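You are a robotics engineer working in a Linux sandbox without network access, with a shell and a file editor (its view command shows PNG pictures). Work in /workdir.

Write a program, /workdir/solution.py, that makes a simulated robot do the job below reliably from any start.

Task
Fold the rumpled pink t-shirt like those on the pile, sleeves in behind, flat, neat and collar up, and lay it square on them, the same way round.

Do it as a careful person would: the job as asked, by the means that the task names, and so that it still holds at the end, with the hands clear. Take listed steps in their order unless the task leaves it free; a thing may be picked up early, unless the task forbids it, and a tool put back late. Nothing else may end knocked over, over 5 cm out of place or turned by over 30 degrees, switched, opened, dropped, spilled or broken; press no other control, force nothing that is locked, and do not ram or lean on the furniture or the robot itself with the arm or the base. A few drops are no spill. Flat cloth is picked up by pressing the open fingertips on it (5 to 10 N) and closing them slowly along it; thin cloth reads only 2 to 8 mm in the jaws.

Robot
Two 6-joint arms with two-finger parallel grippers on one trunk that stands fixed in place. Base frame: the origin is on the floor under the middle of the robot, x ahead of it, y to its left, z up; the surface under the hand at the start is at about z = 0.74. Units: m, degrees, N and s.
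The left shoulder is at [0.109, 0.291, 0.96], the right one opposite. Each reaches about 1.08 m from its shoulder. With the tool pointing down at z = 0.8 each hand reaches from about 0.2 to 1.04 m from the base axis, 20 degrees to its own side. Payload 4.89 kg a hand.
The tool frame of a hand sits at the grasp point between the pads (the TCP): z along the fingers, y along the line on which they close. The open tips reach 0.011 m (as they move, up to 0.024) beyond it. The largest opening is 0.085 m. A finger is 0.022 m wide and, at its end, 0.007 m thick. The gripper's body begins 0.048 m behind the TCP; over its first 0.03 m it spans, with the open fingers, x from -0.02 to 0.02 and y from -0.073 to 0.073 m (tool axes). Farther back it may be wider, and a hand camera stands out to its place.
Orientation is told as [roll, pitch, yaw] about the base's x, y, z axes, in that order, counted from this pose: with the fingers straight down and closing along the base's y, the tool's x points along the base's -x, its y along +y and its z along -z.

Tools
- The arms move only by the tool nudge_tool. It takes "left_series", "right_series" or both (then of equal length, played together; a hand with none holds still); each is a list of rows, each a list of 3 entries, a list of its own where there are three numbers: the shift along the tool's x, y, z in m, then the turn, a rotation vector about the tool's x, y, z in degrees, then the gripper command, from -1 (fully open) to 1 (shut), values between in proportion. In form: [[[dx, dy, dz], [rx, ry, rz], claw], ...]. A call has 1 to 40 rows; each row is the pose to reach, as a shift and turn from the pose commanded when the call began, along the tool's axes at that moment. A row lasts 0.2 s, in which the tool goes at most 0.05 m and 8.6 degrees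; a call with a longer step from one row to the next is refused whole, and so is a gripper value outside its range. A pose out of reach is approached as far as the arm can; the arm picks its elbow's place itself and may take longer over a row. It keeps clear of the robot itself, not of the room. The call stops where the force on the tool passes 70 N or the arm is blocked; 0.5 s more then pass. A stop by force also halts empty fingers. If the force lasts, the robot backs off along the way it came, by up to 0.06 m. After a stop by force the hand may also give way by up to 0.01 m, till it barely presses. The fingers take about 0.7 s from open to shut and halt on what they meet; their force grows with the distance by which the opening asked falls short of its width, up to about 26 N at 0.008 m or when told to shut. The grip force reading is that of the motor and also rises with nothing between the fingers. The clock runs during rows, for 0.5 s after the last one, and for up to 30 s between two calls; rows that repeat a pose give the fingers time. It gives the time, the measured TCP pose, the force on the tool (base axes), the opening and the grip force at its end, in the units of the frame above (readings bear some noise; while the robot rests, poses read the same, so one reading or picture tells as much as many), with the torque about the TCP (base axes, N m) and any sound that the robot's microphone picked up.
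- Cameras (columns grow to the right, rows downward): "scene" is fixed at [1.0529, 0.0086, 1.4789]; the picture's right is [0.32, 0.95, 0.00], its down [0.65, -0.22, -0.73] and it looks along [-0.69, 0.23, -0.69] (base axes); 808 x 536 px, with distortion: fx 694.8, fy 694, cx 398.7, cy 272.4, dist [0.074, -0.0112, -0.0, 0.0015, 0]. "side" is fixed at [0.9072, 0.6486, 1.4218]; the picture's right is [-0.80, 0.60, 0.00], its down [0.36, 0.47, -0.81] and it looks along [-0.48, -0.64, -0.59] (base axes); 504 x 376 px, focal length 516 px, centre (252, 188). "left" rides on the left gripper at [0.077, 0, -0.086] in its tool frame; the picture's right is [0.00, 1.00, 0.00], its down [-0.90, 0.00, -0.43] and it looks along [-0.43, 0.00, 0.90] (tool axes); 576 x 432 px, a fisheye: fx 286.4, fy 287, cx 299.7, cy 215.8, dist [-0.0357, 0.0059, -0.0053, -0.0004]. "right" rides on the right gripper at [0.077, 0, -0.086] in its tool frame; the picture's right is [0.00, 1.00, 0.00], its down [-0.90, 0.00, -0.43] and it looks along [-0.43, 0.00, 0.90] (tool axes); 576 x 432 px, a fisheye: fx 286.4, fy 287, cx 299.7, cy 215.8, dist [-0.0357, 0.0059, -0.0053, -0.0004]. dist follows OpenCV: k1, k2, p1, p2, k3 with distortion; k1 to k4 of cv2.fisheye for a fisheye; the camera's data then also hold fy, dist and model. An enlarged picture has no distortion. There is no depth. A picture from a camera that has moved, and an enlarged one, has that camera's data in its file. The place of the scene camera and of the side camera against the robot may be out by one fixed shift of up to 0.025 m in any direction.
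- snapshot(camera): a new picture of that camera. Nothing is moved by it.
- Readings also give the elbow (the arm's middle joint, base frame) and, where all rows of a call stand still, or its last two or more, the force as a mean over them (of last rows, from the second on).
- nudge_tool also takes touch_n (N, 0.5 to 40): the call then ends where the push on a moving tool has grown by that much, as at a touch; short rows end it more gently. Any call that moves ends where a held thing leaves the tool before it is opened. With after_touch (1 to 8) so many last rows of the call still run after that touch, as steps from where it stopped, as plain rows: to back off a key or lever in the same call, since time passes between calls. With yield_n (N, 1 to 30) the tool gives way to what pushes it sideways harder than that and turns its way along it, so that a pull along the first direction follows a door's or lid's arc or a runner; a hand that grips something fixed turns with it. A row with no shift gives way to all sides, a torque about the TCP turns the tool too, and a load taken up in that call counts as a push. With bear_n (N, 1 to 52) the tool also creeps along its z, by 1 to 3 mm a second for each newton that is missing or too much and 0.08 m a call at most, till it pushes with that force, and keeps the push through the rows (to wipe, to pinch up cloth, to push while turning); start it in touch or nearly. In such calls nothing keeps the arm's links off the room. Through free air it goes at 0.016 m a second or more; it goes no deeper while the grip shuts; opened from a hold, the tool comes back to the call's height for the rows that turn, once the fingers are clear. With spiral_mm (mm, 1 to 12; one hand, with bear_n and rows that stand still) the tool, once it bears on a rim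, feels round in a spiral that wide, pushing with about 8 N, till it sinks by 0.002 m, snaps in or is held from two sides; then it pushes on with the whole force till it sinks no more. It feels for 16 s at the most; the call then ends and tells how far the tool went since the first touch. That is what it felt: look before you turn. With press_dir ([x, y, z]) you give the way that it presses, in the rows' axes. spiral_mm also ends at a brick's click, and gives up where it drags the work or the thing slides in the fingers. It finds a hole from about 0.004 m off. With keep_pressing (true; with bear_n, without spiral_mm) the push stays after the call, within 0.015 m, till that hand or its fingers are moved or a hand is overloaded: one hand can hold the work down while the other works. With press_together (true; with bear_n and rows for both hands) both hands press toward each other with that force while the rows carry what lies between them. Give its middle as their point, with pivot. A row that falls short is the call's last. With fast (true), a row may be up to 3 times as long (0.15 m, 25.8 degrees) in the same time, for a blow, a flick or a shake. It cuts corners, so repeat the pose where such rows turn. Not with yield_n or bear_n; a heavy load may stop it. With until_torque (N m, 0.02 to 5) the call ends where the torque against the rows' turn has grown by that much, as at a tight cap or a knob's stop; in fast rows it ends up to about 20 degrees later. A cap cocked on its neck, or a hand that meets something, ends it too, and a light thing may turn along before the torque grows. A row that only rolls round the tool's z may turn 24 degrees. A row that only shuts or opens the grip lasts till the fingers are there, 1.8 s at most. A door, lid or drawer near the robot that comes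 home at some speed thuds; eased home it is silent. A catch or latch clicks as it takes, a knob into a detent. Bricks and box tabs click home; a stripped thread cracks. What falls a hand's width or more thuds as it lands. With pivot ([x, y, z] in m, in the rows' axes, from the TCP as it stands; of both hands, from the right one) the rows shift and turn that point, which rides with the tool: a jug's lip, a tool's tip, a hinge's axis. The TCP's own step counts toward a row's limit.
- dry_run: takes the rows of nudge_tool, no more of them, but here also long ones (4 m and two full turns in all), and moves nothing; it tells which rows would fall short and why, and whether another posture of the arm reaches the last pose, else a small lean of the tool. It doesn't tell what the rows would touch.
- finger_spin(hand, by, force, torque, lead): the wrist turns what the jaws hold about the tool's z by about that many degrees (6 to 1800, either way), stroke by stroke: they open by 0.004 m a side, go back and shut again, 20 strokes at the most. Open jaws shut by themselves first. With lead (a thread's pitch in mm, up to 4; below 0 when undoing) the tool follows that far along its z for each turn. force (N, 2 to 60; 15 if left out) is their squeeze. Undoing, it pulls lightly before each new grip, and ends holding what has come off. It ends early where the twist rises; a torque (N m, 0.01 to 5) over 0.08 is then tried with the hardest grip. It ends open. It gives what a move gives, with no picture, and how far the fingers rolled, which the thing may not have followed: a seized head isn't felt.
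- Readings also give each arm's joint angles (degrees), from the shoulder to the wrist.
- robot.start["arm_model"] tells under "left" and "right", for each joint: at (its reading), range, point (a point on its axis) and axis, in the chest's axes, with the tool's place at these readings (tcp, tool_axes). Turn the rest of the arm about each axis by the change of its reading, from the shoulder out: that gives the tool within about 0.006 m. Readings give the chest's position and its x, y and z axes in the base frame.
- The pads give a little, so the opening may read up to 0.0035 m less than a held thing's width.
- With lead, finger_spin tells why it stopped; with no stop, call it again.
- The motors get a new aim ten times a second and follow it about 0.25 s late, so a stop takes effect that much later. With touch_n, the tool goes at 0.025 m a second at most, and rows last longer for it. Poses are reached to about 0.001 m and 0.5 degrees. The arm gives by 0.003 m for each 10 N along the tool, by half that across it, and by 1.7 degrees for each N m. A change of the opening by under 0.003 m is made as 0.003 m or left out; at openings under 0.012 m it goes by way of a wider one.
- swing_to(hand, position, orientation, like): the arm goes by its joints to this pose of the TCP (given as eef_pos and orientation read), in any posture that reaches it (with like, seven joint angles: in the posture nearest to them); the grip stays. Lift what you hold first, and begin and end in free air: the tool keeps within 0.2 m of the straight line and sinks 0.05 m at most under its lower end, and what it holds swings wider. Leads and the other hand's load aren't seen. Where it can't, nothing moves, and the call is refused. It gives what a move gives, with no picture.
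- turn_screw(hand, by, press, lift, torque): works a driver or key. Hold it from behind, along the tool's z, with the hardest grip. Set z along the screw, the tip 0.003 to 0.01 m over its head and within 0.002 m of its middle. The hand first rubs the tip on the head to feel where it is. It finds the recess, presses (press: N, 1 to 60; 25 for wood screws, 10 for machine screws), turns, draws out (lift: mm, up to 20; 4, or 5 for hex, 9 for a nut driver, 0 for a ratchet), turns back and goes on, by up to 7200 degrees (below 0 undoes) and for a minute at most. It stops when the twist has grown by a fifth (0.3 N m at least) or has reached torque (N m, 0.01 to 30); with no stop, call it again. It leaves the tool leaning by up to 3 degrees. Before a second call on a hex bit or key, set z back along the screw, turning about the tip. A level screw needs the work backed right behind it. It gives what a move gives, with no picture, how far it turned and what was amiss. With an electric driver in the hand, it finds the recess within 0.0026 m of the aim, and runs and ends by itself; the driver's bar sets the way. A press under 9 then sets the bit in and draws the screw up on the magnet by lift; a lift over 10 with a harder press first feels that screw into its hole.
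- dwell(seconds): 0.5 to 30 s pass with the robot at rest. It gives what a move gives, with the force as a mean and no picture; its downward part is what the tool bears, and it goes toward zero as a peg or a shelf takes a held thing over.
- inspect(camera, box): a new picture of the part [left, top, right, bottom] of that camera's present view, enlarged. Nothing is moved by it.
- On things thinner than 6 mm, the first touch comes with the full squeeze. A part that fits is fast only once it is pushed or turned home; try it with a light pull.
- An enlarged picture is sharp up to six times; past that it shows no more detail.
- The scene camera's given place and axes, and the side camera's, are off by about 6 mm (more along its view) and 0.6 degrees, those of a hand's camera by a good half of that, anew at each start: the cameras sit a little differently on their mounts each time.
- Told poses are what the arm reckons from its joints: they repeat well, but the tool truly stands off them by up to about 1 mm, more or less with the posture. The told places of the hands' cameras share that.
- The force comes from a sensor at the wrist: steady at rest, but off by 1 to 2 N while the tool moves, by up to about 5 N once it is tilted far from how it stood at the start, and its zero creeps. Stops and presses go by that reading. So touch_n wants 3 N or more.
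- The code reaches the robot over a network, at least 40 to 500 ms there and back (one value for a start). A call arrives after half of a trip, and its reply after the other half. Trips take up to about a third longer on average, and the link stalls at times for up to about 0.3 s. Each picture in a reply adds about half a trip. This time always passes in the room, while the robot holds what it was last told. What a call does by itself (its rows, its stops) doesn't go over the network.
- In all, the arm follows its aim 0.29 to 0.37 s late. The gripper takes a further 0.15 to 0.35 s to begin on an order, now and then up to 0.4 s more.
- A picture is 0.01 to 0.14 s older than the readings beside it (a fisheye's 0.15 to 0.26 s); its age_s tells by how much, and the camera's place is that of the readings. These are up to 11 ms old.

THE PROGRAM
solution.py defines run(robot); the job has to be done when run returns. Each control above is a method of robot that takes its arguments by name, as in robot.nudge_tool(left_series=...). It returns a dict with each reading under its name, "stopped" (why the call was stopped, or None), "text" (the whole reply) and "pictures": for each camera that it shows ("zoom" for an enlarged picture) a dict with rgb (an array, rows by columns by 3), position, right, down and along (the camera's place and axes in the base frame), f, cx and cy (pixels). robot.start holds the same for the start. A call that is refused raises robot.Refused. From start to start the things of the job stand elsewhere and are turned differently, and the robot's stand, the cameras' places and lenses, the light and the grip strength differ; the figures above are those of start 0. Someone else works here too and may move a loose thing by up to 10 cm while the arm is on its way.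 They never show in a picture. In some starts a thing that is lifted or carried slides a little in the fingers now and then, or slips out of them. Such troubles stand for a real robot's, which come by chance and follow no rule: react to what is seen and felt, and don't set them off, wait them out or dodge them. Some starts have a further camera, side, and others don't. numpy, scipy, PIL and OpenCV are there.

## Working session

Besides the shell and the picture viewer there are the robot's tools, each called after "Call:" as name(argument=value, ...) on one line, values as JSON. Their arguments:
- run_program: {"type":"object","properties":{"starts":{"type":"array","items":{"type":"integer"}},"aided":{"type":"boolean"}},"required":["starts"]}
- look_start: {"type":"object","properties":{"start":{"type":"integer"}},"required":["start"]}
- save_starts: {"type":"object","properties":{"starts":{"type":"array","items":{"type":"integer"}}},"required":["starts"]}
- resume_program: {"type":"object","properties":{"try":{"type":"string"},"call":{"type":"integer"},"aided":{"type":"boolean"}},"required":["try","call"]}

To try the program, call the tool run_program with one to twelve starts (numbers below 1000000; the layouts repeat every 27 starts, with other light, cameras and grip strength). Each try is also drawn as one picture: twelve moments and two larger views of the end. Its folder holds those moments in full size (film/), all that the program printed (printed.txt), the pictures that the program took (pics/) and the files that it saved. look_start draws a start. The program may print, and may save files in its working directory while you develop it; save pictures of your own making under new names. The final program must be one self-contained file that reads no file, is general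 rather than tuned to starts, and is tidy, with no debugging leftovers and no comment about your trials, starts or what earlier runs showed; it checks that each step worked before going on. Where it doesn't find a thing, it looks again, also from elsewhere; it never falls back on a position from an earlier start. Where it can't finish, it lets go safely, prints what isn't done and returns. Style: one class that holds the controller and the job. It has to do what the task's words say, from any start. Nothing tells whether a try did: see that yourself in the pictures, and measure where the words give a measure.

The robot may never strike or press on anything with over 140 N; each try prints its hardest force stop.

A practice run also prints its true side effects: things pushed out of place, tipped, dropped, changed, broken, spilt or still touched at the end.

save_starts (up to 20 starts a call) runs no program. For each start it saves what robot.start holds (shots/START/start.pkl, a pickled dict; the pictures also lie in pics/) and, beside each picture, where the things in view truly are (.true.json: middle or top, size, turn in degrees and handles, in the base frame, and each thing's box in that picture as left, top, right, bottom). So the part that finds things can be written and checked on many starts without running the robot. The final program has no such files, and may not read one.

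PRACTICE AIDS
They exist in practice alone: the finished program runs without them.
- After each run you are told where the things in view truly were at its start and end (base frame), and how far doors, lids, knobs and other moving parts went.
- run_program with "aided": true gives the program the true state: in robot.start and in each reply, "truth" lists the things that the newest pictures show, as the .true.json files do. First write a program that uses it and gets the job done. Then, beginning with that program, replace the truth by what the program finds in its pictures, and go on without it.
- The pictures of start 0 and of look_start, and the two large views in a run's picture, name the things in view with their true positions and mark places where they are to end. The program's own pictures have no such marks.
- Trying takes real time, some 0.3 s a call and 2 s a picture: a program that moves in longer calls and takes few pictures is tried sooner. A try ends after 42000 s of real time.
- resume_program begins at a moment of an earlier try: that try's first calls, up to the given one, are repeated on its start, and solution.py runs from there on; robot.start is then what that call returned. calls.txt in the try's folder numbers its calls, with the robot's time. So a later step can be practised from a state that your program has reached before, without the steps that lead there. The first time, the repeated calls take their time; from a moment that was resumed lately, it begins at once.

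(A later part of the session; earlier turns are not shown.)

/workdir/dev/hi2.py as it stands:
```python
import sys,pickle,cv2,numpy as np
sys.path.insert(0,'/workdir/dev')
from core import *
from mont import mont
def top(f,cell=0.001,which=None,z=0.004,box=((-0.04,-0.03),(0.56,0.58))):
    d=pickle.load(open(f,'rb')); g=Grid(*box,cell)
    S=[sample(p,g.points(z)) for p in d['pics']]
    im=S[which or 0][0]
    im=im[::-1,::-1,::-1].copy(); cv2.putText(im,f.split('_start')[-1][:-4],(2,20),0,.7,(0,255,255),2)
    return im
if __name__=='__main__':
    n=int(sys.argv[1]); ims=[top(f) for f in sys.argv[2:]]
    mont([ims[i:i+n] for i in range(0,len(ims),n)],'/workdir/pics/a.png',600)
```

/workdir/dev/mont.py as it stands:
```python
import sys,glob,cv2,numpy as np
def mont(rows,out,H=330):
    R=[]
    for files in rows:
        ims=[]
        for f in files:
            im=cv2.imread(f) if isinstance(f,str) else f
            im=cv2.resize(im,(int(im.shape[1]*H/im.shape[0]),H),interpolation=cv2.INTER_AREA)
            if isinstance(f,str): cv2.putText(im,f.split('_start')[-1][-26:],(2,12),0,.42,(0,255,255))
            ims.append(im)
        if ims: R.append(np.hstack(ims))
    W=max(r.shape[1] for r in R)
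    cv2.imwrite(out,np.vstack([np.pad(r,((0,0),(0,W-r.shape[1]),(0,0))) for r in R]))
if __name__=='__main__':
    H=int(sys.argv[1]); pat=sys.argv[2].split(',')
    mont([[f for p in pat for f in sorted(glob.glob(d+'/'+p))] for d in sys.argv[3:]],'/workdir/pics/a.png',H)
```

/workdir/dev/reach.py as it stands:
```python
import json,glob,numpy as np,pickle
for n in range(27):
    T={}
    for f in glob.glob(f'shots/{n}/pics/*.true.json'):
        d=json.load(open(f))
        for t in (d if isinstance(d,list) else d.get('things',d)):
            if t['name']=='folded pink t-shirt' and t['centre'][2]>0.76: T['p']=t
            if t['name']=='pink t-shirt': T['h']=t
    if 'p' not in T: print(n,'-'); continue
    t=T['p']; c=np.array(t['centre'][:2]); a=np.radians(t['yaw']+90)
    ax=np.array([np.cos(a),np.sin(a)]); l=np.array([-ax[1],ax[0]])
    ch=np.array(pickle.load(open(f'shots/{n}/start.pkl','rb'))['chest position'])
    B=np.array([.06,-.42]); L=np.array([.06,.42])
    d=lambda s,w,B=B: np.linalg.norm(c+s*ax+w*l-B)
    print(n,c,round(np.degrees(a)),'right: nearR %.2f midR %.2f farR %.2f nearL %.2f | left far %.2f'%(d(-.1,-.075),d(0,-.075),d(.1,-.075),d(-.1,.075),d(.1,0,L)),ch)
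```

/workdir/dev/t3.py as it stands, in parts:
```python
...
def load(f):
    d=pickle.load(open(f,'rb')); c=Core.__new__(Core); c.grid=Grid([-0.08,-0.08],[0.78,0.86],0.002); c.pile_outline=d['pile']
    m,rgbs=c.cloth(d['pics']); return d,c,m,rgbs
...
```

View /workdir/pics/b.png

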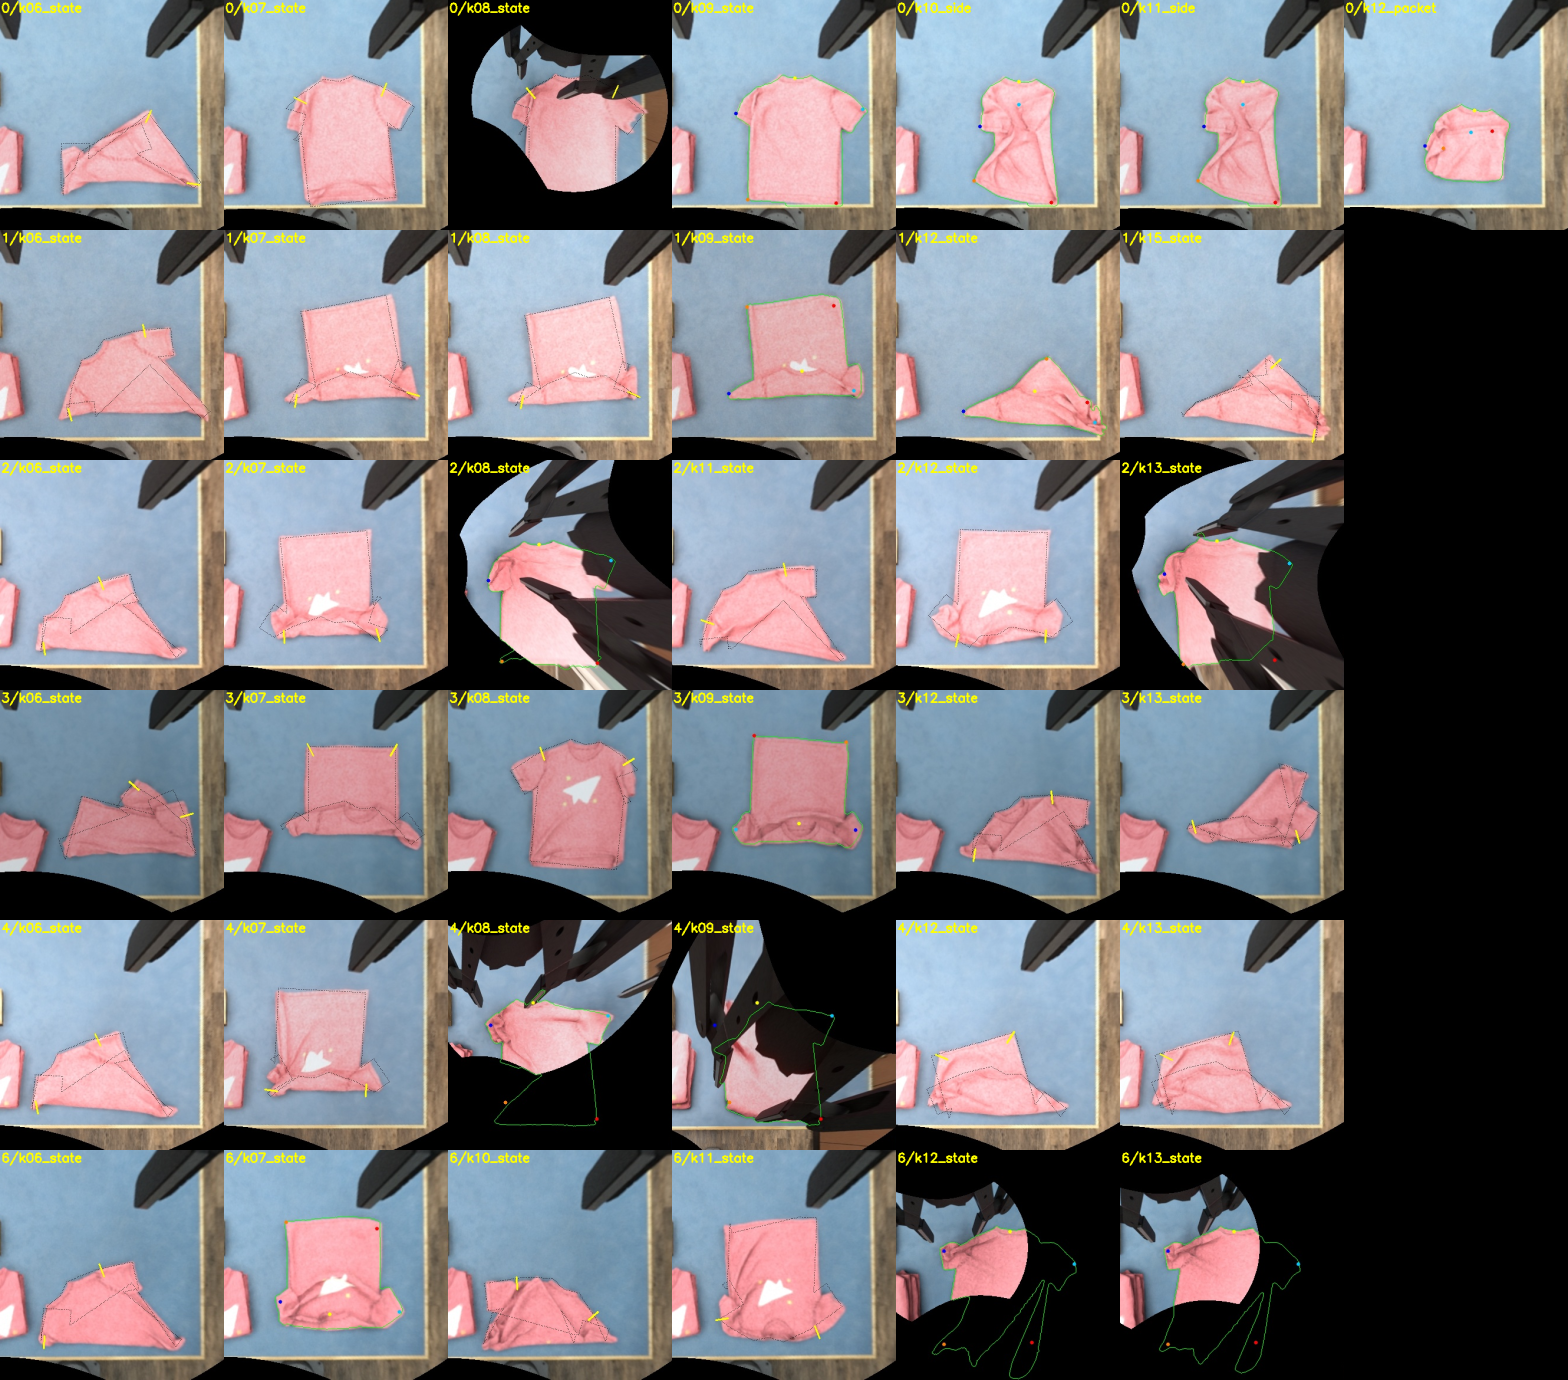

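View /workdir/pics/a.png

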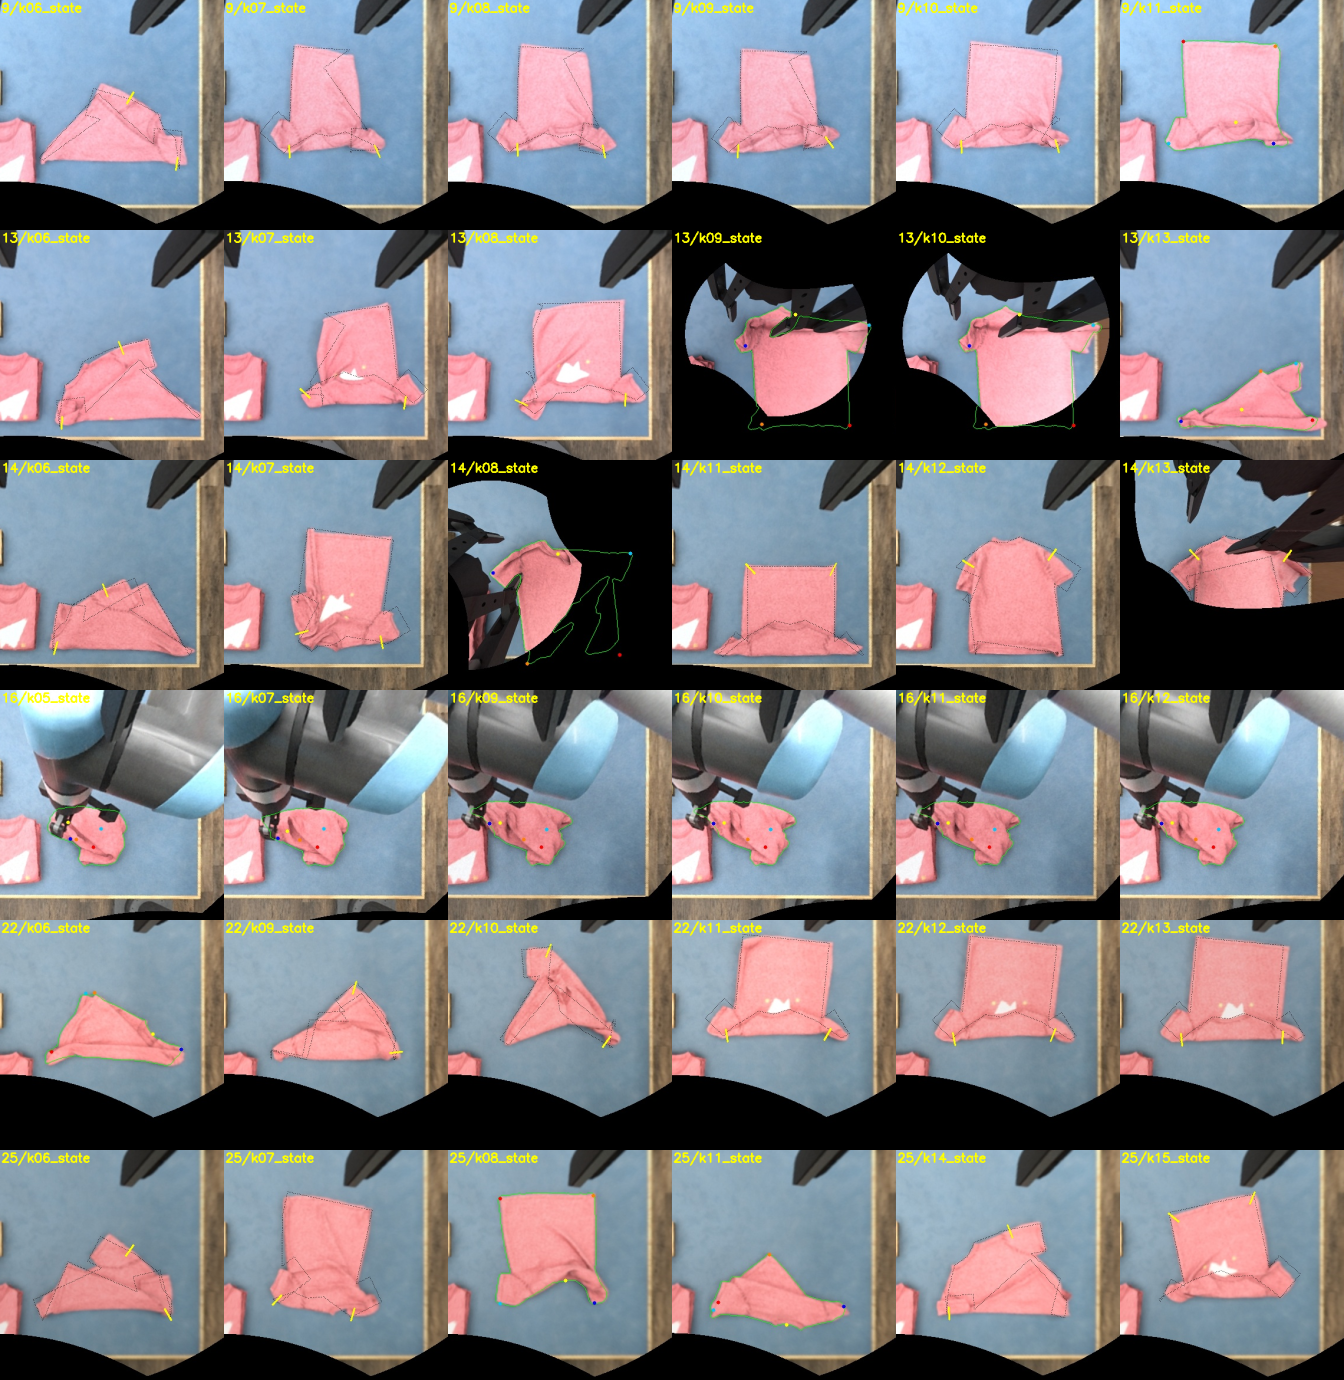

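```bash
cd /workdir; cat > dev/near.py <<'E'
import json,glob,numpy as np
for n in range(27):
    T={}
    for f in glob.glob(f'shots/{n}/pics/*.true.json'):
        for t in json.load(open(f))['things']:
            k=t['name']
            if k=='folded pink t-shirt': k='top' if t['centre'][2]>0.76 else 'low'
            T[k]=t
    if 'top' not in T: print(n,list(T)); continue
    c=np.array(T['top']['centre'][:2]); s='%2d pile %s yaw %d low %s'%(n,c,T['top']['yaw']+90,(np.round(np.array(T['low']['centre'][:2])-c,3),T['low']['yaw']+90) if 'low' in T else '')
    for k,t in T.items():
        if k in('top','low','pink t-shirt') or k.endswith(' pane'): continue
        s+=' | %s %s %s y%d'%(k[:8],np.round(np.array(t['centre'][:2])-c,3),t['size'],t['yaw'])
    print(s)
E
python3 dev/near.py; python3 dev/reach.py | cut -c1-110; python3 dev/hi2.py 4 runs/005_start0/k07_state.pkl runs/005_start0/k09_state.pkl runs/005_start3/k08_state.pkl runs/005_start14/k12_state.pkl; python3 - <<'E'
import cv2
a=cv2.imread('/workdir/pics/a.png'); cv2.imwrite('/workdir/pics/a.png',cv2.resize(a,None,fx=.75,fy=.75,interpolation=cv2.INTER_AREA))
E
```

```text
 0 pile [0.6   0.517] yaw 2 low (array([-0.001, -0.008]), -1.0) | pane rac [0.24  0.088] [0.216, 0.116, 0.022] y90
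 1 pile [0.668 0.578] yaw 12 low (array([ 0.002, -0.002]), 9.0)
 2 pile [0.725 0.391] yaw -4 low (array([-0.002, -0.012]), -7.0)
 3 pile [0.459 0.304] yaw -15 low (array([-0.004, -0.009]), -17.0) | pane rac [0.231 0.151] [0.216, 0.116, 0.022] y90
 4 pile [0.67  0.176] yaw -2 low (array([-0.002, -0.01 ]), -4.0)
 5 pile [0.381 0.322] yaw 1 low (array([-0.001, -0.008]), -2.0) | pane rac [0.259 0.083] [0.216, 0.116, 0.022] y90
 6 pile [0.624 0.359] yaw 9 low (array([ 0.002, -0.003]), 7.0) | pane rac [0.216 0.096] [0.216, 0.116, 0.022] y90
 7 pile [0.628 0.336] yaw 2 low (array([-0.001, -0.008]), -1.0) | pane rac [0.212 0.169] [0.216, 0.116, 0.022] y90 | leaflet [-0.082  0.434] [0.42, 0.193, 0.265] y90
 8 pile [0.62  0.515] yaw 2 low (array([-0.001, -0.007]), 0.0) | pane rac [0.22 0.09] [0.216, 0.116, 0.022] y90 | leaflet [-0.074  0.355] [0.42, 0.193, 0.265] y90
 9 pile [0.477 0.326] yaw 5 low (array([ 0.002, -0.006]), 3.0) | pane rac [0.213 0.129] [0.216, 0.116, 0.022] y90
10 pile [0.728 0.432] yaw 1 low (array([-0.001, -0.008]), -2.0)
11 pile [0.405 0.195] yaw 15 low (array([ 0.002, -0.002]), 13.0) | pane rac [0.235 0.11 ] [0.216, 0.116, 0.022] y90
12 pile [0.615 0.458] yaw 15 low (array([ 0.002, -0.002]), 12.0)
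13 pile [0.665 0.411] yaw 0 low (array([-0.001, -0.01 ]), -3.0) | pane rac [0.225 0.144] [0.216, 0.116, 0.022] y90 | leaflet [-0.069  0.409] [0.42, 0.193, 0.265] y90
14 pile [0.758 0.369] yaw -1 low (array([-0.001, -0.01 ]), -4.0) | pane rac [0.232 0.136] [0.216, 0.116, 0.022] y90
15 pile [0.742 0.463] yaw -5 low (array([-0.002, -0.013]), -7.0)
16 pile [0.817 0.256] yaw -40 low (array([-0.002, -0.006]), -42.0)
17 pile [0.657 0.19 ] yaw -6 low (array([-0.002, -0.013]), -9.0) | pane rac [0.233 0.165] [0.216, 0.116, 0.022] y90
18 pile [0.425 0.221] yaw 6 low (array([ 0.002, -0.005]), 3.0) | pane rac [0.215 0.084] [0.216, 0.116, 0.022] y90
19 pile [0.652 0.492] yaw 3 low (array([ 0.001, -0.007]), 1.0)
20 pile [0.632 0.52 ] yaw -4 low (array([-0.002, -0.011]), -6.0)
21 pile [0.728 0.44 ] yaw 6 low (array([ 0.002, -0.005]), 3.0)
22 pile [0.346 0.346] yaw 0 low (array([-0.001, -0.01 ]), -3.0) | pane rac [0.244 0.109] [0.216, 0.116, 0.022] y90
23 pile [0.66  0.525] yaw -1 low (array([-0.001, -0.01 ]), -4.0) | pane rac [0.23 0.08] [0.216, 0.116, 0.022] y90
24 pile [0.596 0.478] yaw 8 low (array([ 0.002, -0.003]), 5.0) | pane rac [0.244 0.127] [0.216, 0.116, 0.022] y90
25 pile [0.435 0.382] yaw -1 low (array([-0.002, -0.011]), -4.0) | pane rac [0.255 0.073] [0.216, 0.116, 0.022] y90
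26 pile [0.621 0.46 ] yaw 4 low (array([ 0.002, -0.006]), 1.0)
0 [0.6   0.517] 2 right: nearR 0.97 midR 1.02 farR 1.08 nearL 1.10 | left far 0.65 [-1.000e-04  1.000e-04  9.6
1 [0.668 0.578] 12 right: nearR 1.05 midR 1.12 farR 1.19 nearL 1.16 | left far 0.73 [ 1.000e-04 -1.000e-04  9.
2 [0.725 0.391] -4 right: nearR 0.93 midR 0.99 farR 1.05 nearL 1.06 | left far 0.77 [ 1.000e-04 -0.000e+00  9.
3 [0.459 0.304] -15 right: nearR 0.73 midR 0.75 farR 0.79 nearL 0.88 | left far 0.52 [ 1.000e-04 -1.000e-04  9
4 [0.67  0.176] -2 right: nearR 0.73 midR 0.80 farR 0.88 nearL 0.85 | left far 0.75 [-1.000e-04  2.000e-04  9.
5 [0.381 0.322] 1 right: nearR 0.70 midR 0.74 farR 0.79 nearL 0.84 | left far 0.43 [-1.000e-04 -1.000e-04  9.6
6 [0.624 0.359] 9 right: nearR 0.84 midR 0.91 farR 0.99 nearL 0.95 | left far 0.66 [0.     0.     0.9601]
7 [0.628 0.336] 2 right: nearR 0.82 midR 0.89 farR 0.96 nearL 0.95 | left far 0.67 [ 1.000e-04 -1.000e-04  9.5
8 [0.62  0.515] 2 right: nearR 0.97 midR 1.03 farR 1.09 nearL 1.11 | left far 0.67 [1.0e-04 1.0e-04 9.6e-01]
9 [0.477 0.326] 5 right: nearR 0.74 midR 0.79 farR 0.86 nearL 0.87 | left far 0.52 [-2.0e-04 -3.0e-04  9.6e-01
10 [0.728 0.432] 1 right: nearR 0.96 midR 1.03 farR 1.09 nearL 1.09 | left far 0.77 [ 1.000e-04 -2.000e-04  9.
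11 [0.405 0.195] 15 right: nearR 0.58 midR 0.65 farR 0.73 nearL 0.70 | left far 0.48 [ 1.000e-04 -0.000e+00  9
12 [0.615 0.458] 15 right: nearR 0.91 midR 0.99 farR 1.07 nearL 1.02 | left far 0.65 [-0.000e+00 -1.000e-04  9
13 [0.665 0.411] 0 right: nearR 0.91 midR 0.97 farR 1.03 nearL 1.04 | left far 0.71 [ 2.0e-04 -0.0e+00  9.6e-0
14 [0.758 0.369] -1 right: nearR 0.93 midR 1.00 farR 1.07 nearL 1.05 | left far 0.80 [-1.0e-04  1.0e-04  9.6e-
15 [0.742 0.463] -5 right: nearR 1.00 midR 1.05 farR 1.11 nearL 1.13 | left far 0.78 [-1.000e-04  1.000e-04  9
16 [0.817 0.256] -40 right: nearR 0.93 midR 0.94 farR 0.96 nearL 1.08 | left far 0.86 [1.000e-04 1.000e-04 9.6
17 [0.657 0.19 ] -6 right: nearR 0.73 midR 0.80 farR 0.87 nearL 0.86 | left far 0.74 [-1.0e-04  0.0e+00  9.6e-
18 [0.425 0.221] 6 right: nearR 0.62 midR 0.68 farR 0.75 nearL 0.75 | left far 0.50 [-1.000e-04  1.000e-04  9.
19 [0.652 0.492] 3 right: nearR 0.97 midR 1.03 farR 1.09 nearL 1.10 | left far 0.70 [-0.     -0.      0.9599]
20 [0.632 0.52 ] -4 right: nearR 0.99 midR 1.03 farR 1.09 nearL 1.13 | left far 0.68 [-1.0e-04  1.0e-04  9.6e-
21 [0.728 0.44 ] 6 right: nearR 0.97 midR 1.04 farR 1.11 nearL 1.08 | left far 0.77 [-2.000e-04  1.000e-04  9.
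22 [0.346 0.346] 0 right: nearR 0.72 midR 0.75 farR 0.79 nearL 0.86 | left far 0.39 [0.0e+00 3.0e-04 9.6e-01]
23 [0.66  0.525] -1 right: nearR 1.00 midR 1.06 farR 1.11 nearL 1.14 | left far 0.71 [ 1.0e-04 -1.0e-04  9.6e-
24 [0.596 0.478] 8 right: nearR 0.93 midR 0.99 farR 1.06 nearL 1.05 | left far 0.64 [ 0.     -0.      0.9599]
25 [0.435 0.382] -1 right: nearR 0.78 midR 0.82 farR 0.87 nearL 0.92 | left far 0.48 [-0.000e+00 -4.000e-04  9
26 [0.621 0.46 ] 4 right: nearR 0.92 midR 0.98 farR 1.05 nearL 1.05 | left far 0.66 [ 0.000e+00 -2.000e-04  9.
```

View /workdir/pics/a.png

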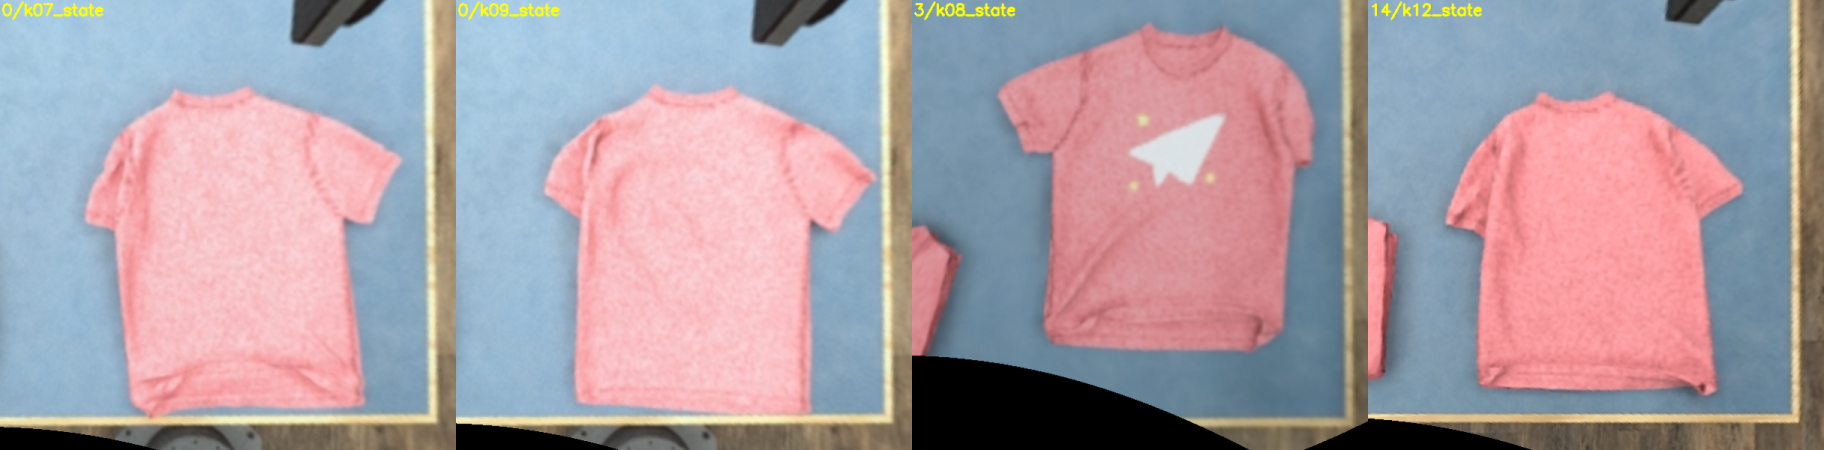

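```bash
cd /workdir; cat runs/005_*/log.txt | grep -o "stopped.*" | sed 's/row [0-9]*/row N/' | sort | uniq -c; grep -h "left the\|leaves\|held" runs/005_*/log.txt | cut -c1-230 | head; grep -h "^pinch" runs/005_*/log.txt | grep "w0.000" | cut -c1-200; grep -h "^gap" runs/005_*/log.txt | tr '\n' ' ' | cut -c1-900; head -c 1500 runs/005_start0/calls.txt; grep -h -B1 -A1 "left the" runs/005_*/calls.txt | cut -c1-300 | head
```

```text
     31 stopped in row N (left hand): the force on the tool changed by as much
     30 stopped in row N (right hand): the force on the tool changed by as muc
      1 stopped in row N (right hand): the held thing left the tool; the comm
pinch     t=178.4 real=5120 | l [0.235, 0.523, 0.028] F[0.5, -0.4, 1.9] w0.0039 g27 | r [0.3, 0.292, 0.026] F[-0.7, 1.0, 1.5] w0.0023 g27 stopped in row 15 (right hand): the held thing left the tool; the comm
pinch     t=151.6 real=3770 | l [0.042, 0.417, 0.026] F[0.0, 0.9, -0.1] w0.0000 g21 | r [0.025, 0.106, 0.024] F[-0.1, -0.6, 0.0] w0.0000 g19 
pinch     t=107.0 real=2602 | l [0.121, 0.435, 0.027] F[2.6, -0.3, 7.0] w0.0047 g24 | r [0.143, 0.039, 0.029] F[0.3, 3.2, 12.9] w0.0000 g21 
pinch     t=124.8 real=3144 | l [0.034, 0.496, 0.028] F[-0.2, 0.1, 0.0] w0.0000 g21 | r [0.375, 0.179, 0.066] F[0.3, 1.0, 0.5] w0.0848 g0 
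pinch     t=121.6 real=3339 | l [0.193, 0.443, 0.027] F[1.0, 1.2, 4.8] w0.0027 g45 | r [0.185, 0.152, 0.028] F[1.2, 0.3, 3.7] w0.0000 g36 
gap 0.4121 gap 0.2803 gap 0.29029999999999995 gap 0.4744 gap 0.38439999999999996 gap 0.3941 gap 0.39339999999999997 gap 0.4091 gap 0.30629999999999996 gap 0.44339999999999996 gap 0.3257 gap 0.35729999999999995 gap 0.36799999999999994 gap 0.41559999999999997 gap 0.3853 gap 0.4215 gap 0.26239999999999997 gap 0.3153 gap 0.44719999999999993 gap 0.2918 gap 0.3020999999999999 gap 0.3127 gap 0.44499999999999995 gap 0.30200000000000005 gap 0.3299 gap 0.4514 gap 0.31399999999999995 gap 0.3056 gap 0.3868 gap 0.38060000000000005 gap 0.3262999999999999 gap 0.3851 gap 0.3559 gap 0.35509999999999997 gap 0.3558 gap 0.40149999999999997 gap 0.279 gap 0.2913 gap 0.402 gap 0.4023 gap 0.346 gap 0.2875 gap 0.39660800340986596 gap 0.4073346482466975 gap 0.29019285641774173 gap 0.2916050202597293 gap 0.3881214168670681 gap 0.3243098837187765 gap 0.36900207310489613 gap 0.42350000000000004 gap 0.3175 gap 0.3277
1 3.0 s nudge_tool
2 3.1 s snapshot
3 3.4 s snapshot
4 6.0 s nudge_tool
5 6.2 s snapshot
6 6.4 s snapshot
7 8.1 s nudge_tool
8 8.3 s snapshot
9 8.6 s snapshot
10 10.2 s nudge_tool
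11 10.4 s snapshot
12 10.7 s snapshot
13 14.2 s nudge_tool
14 16.3 s nudge_tool
15 18.5 s nudge_tool
16 21.1 s nudge_tool
17 23.2 s nudge_tool
18 25.5 s nudge_tool
19 27.0 s nudge_tool
20 27.1 s snapshot
21 27.4 s snapshot
22 33.7 s nudge_tool
23 38.8 s nudge_tool
24 39.0 s snapshot
25 43.0 s nudge_tool
26 48.5 s nudge_tool
27 48.7 s snapshot
28 52.2 s nudge_tool
29 55.4 s nudge_tool
30 57.6 s nudge_tool
31 61.3 s nudge_tool
32 64.2 s nudge_tool
33 68.1 s nudge_tool
34 68.3 s snapshot
35 68.5 s snapshot
36 75.3 s nudge_tool
37 78.3 s nudge_tool
38 80.8 s nudge_tool
39 84.9 s nudge_tool
40 87.8 s nudge_tool
41 91.6 s nudge_tool
42 91.8 s snapshot
43 92.0 s snapshot
44 99.3 s nudge_tool
45 102.8 s nudge_tool
46 105.4 s nudge_tool
47 109.3 s nudge_tool
48 111.3 s nudge_tool
49 113.1 s nudge_tool
50 113.3 s snapshot
51 113.5 s snapshot
52 117.1 s nudge_tool
53 118.3 s nudge_tool
54 121.3 s nudge_tool
55 121.5 s snapshot
56 121.8 s snapshot
57 127.7 s nudge_tool
58 132.0 s nudge_tool
59 134.1 s nudge_tool
60 136.4 s nudge_tool
61 139.2 s nudge_tool
62 142.1 s nudge_tool
63 146.0 s nudge_tool
64 146.2 s snapshot
65 146.4 s snapshot
66 151.6 s nudge_tool
67 153.6 s nudge_tool
68 155.8 s nudge_tool
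69 157.3 s nudge_tool
70 159.4 s nudge_tool
71 161.4 s nudge_tool
72 164.6 s nudge_tool
73 164.8 s snapshot
74
```

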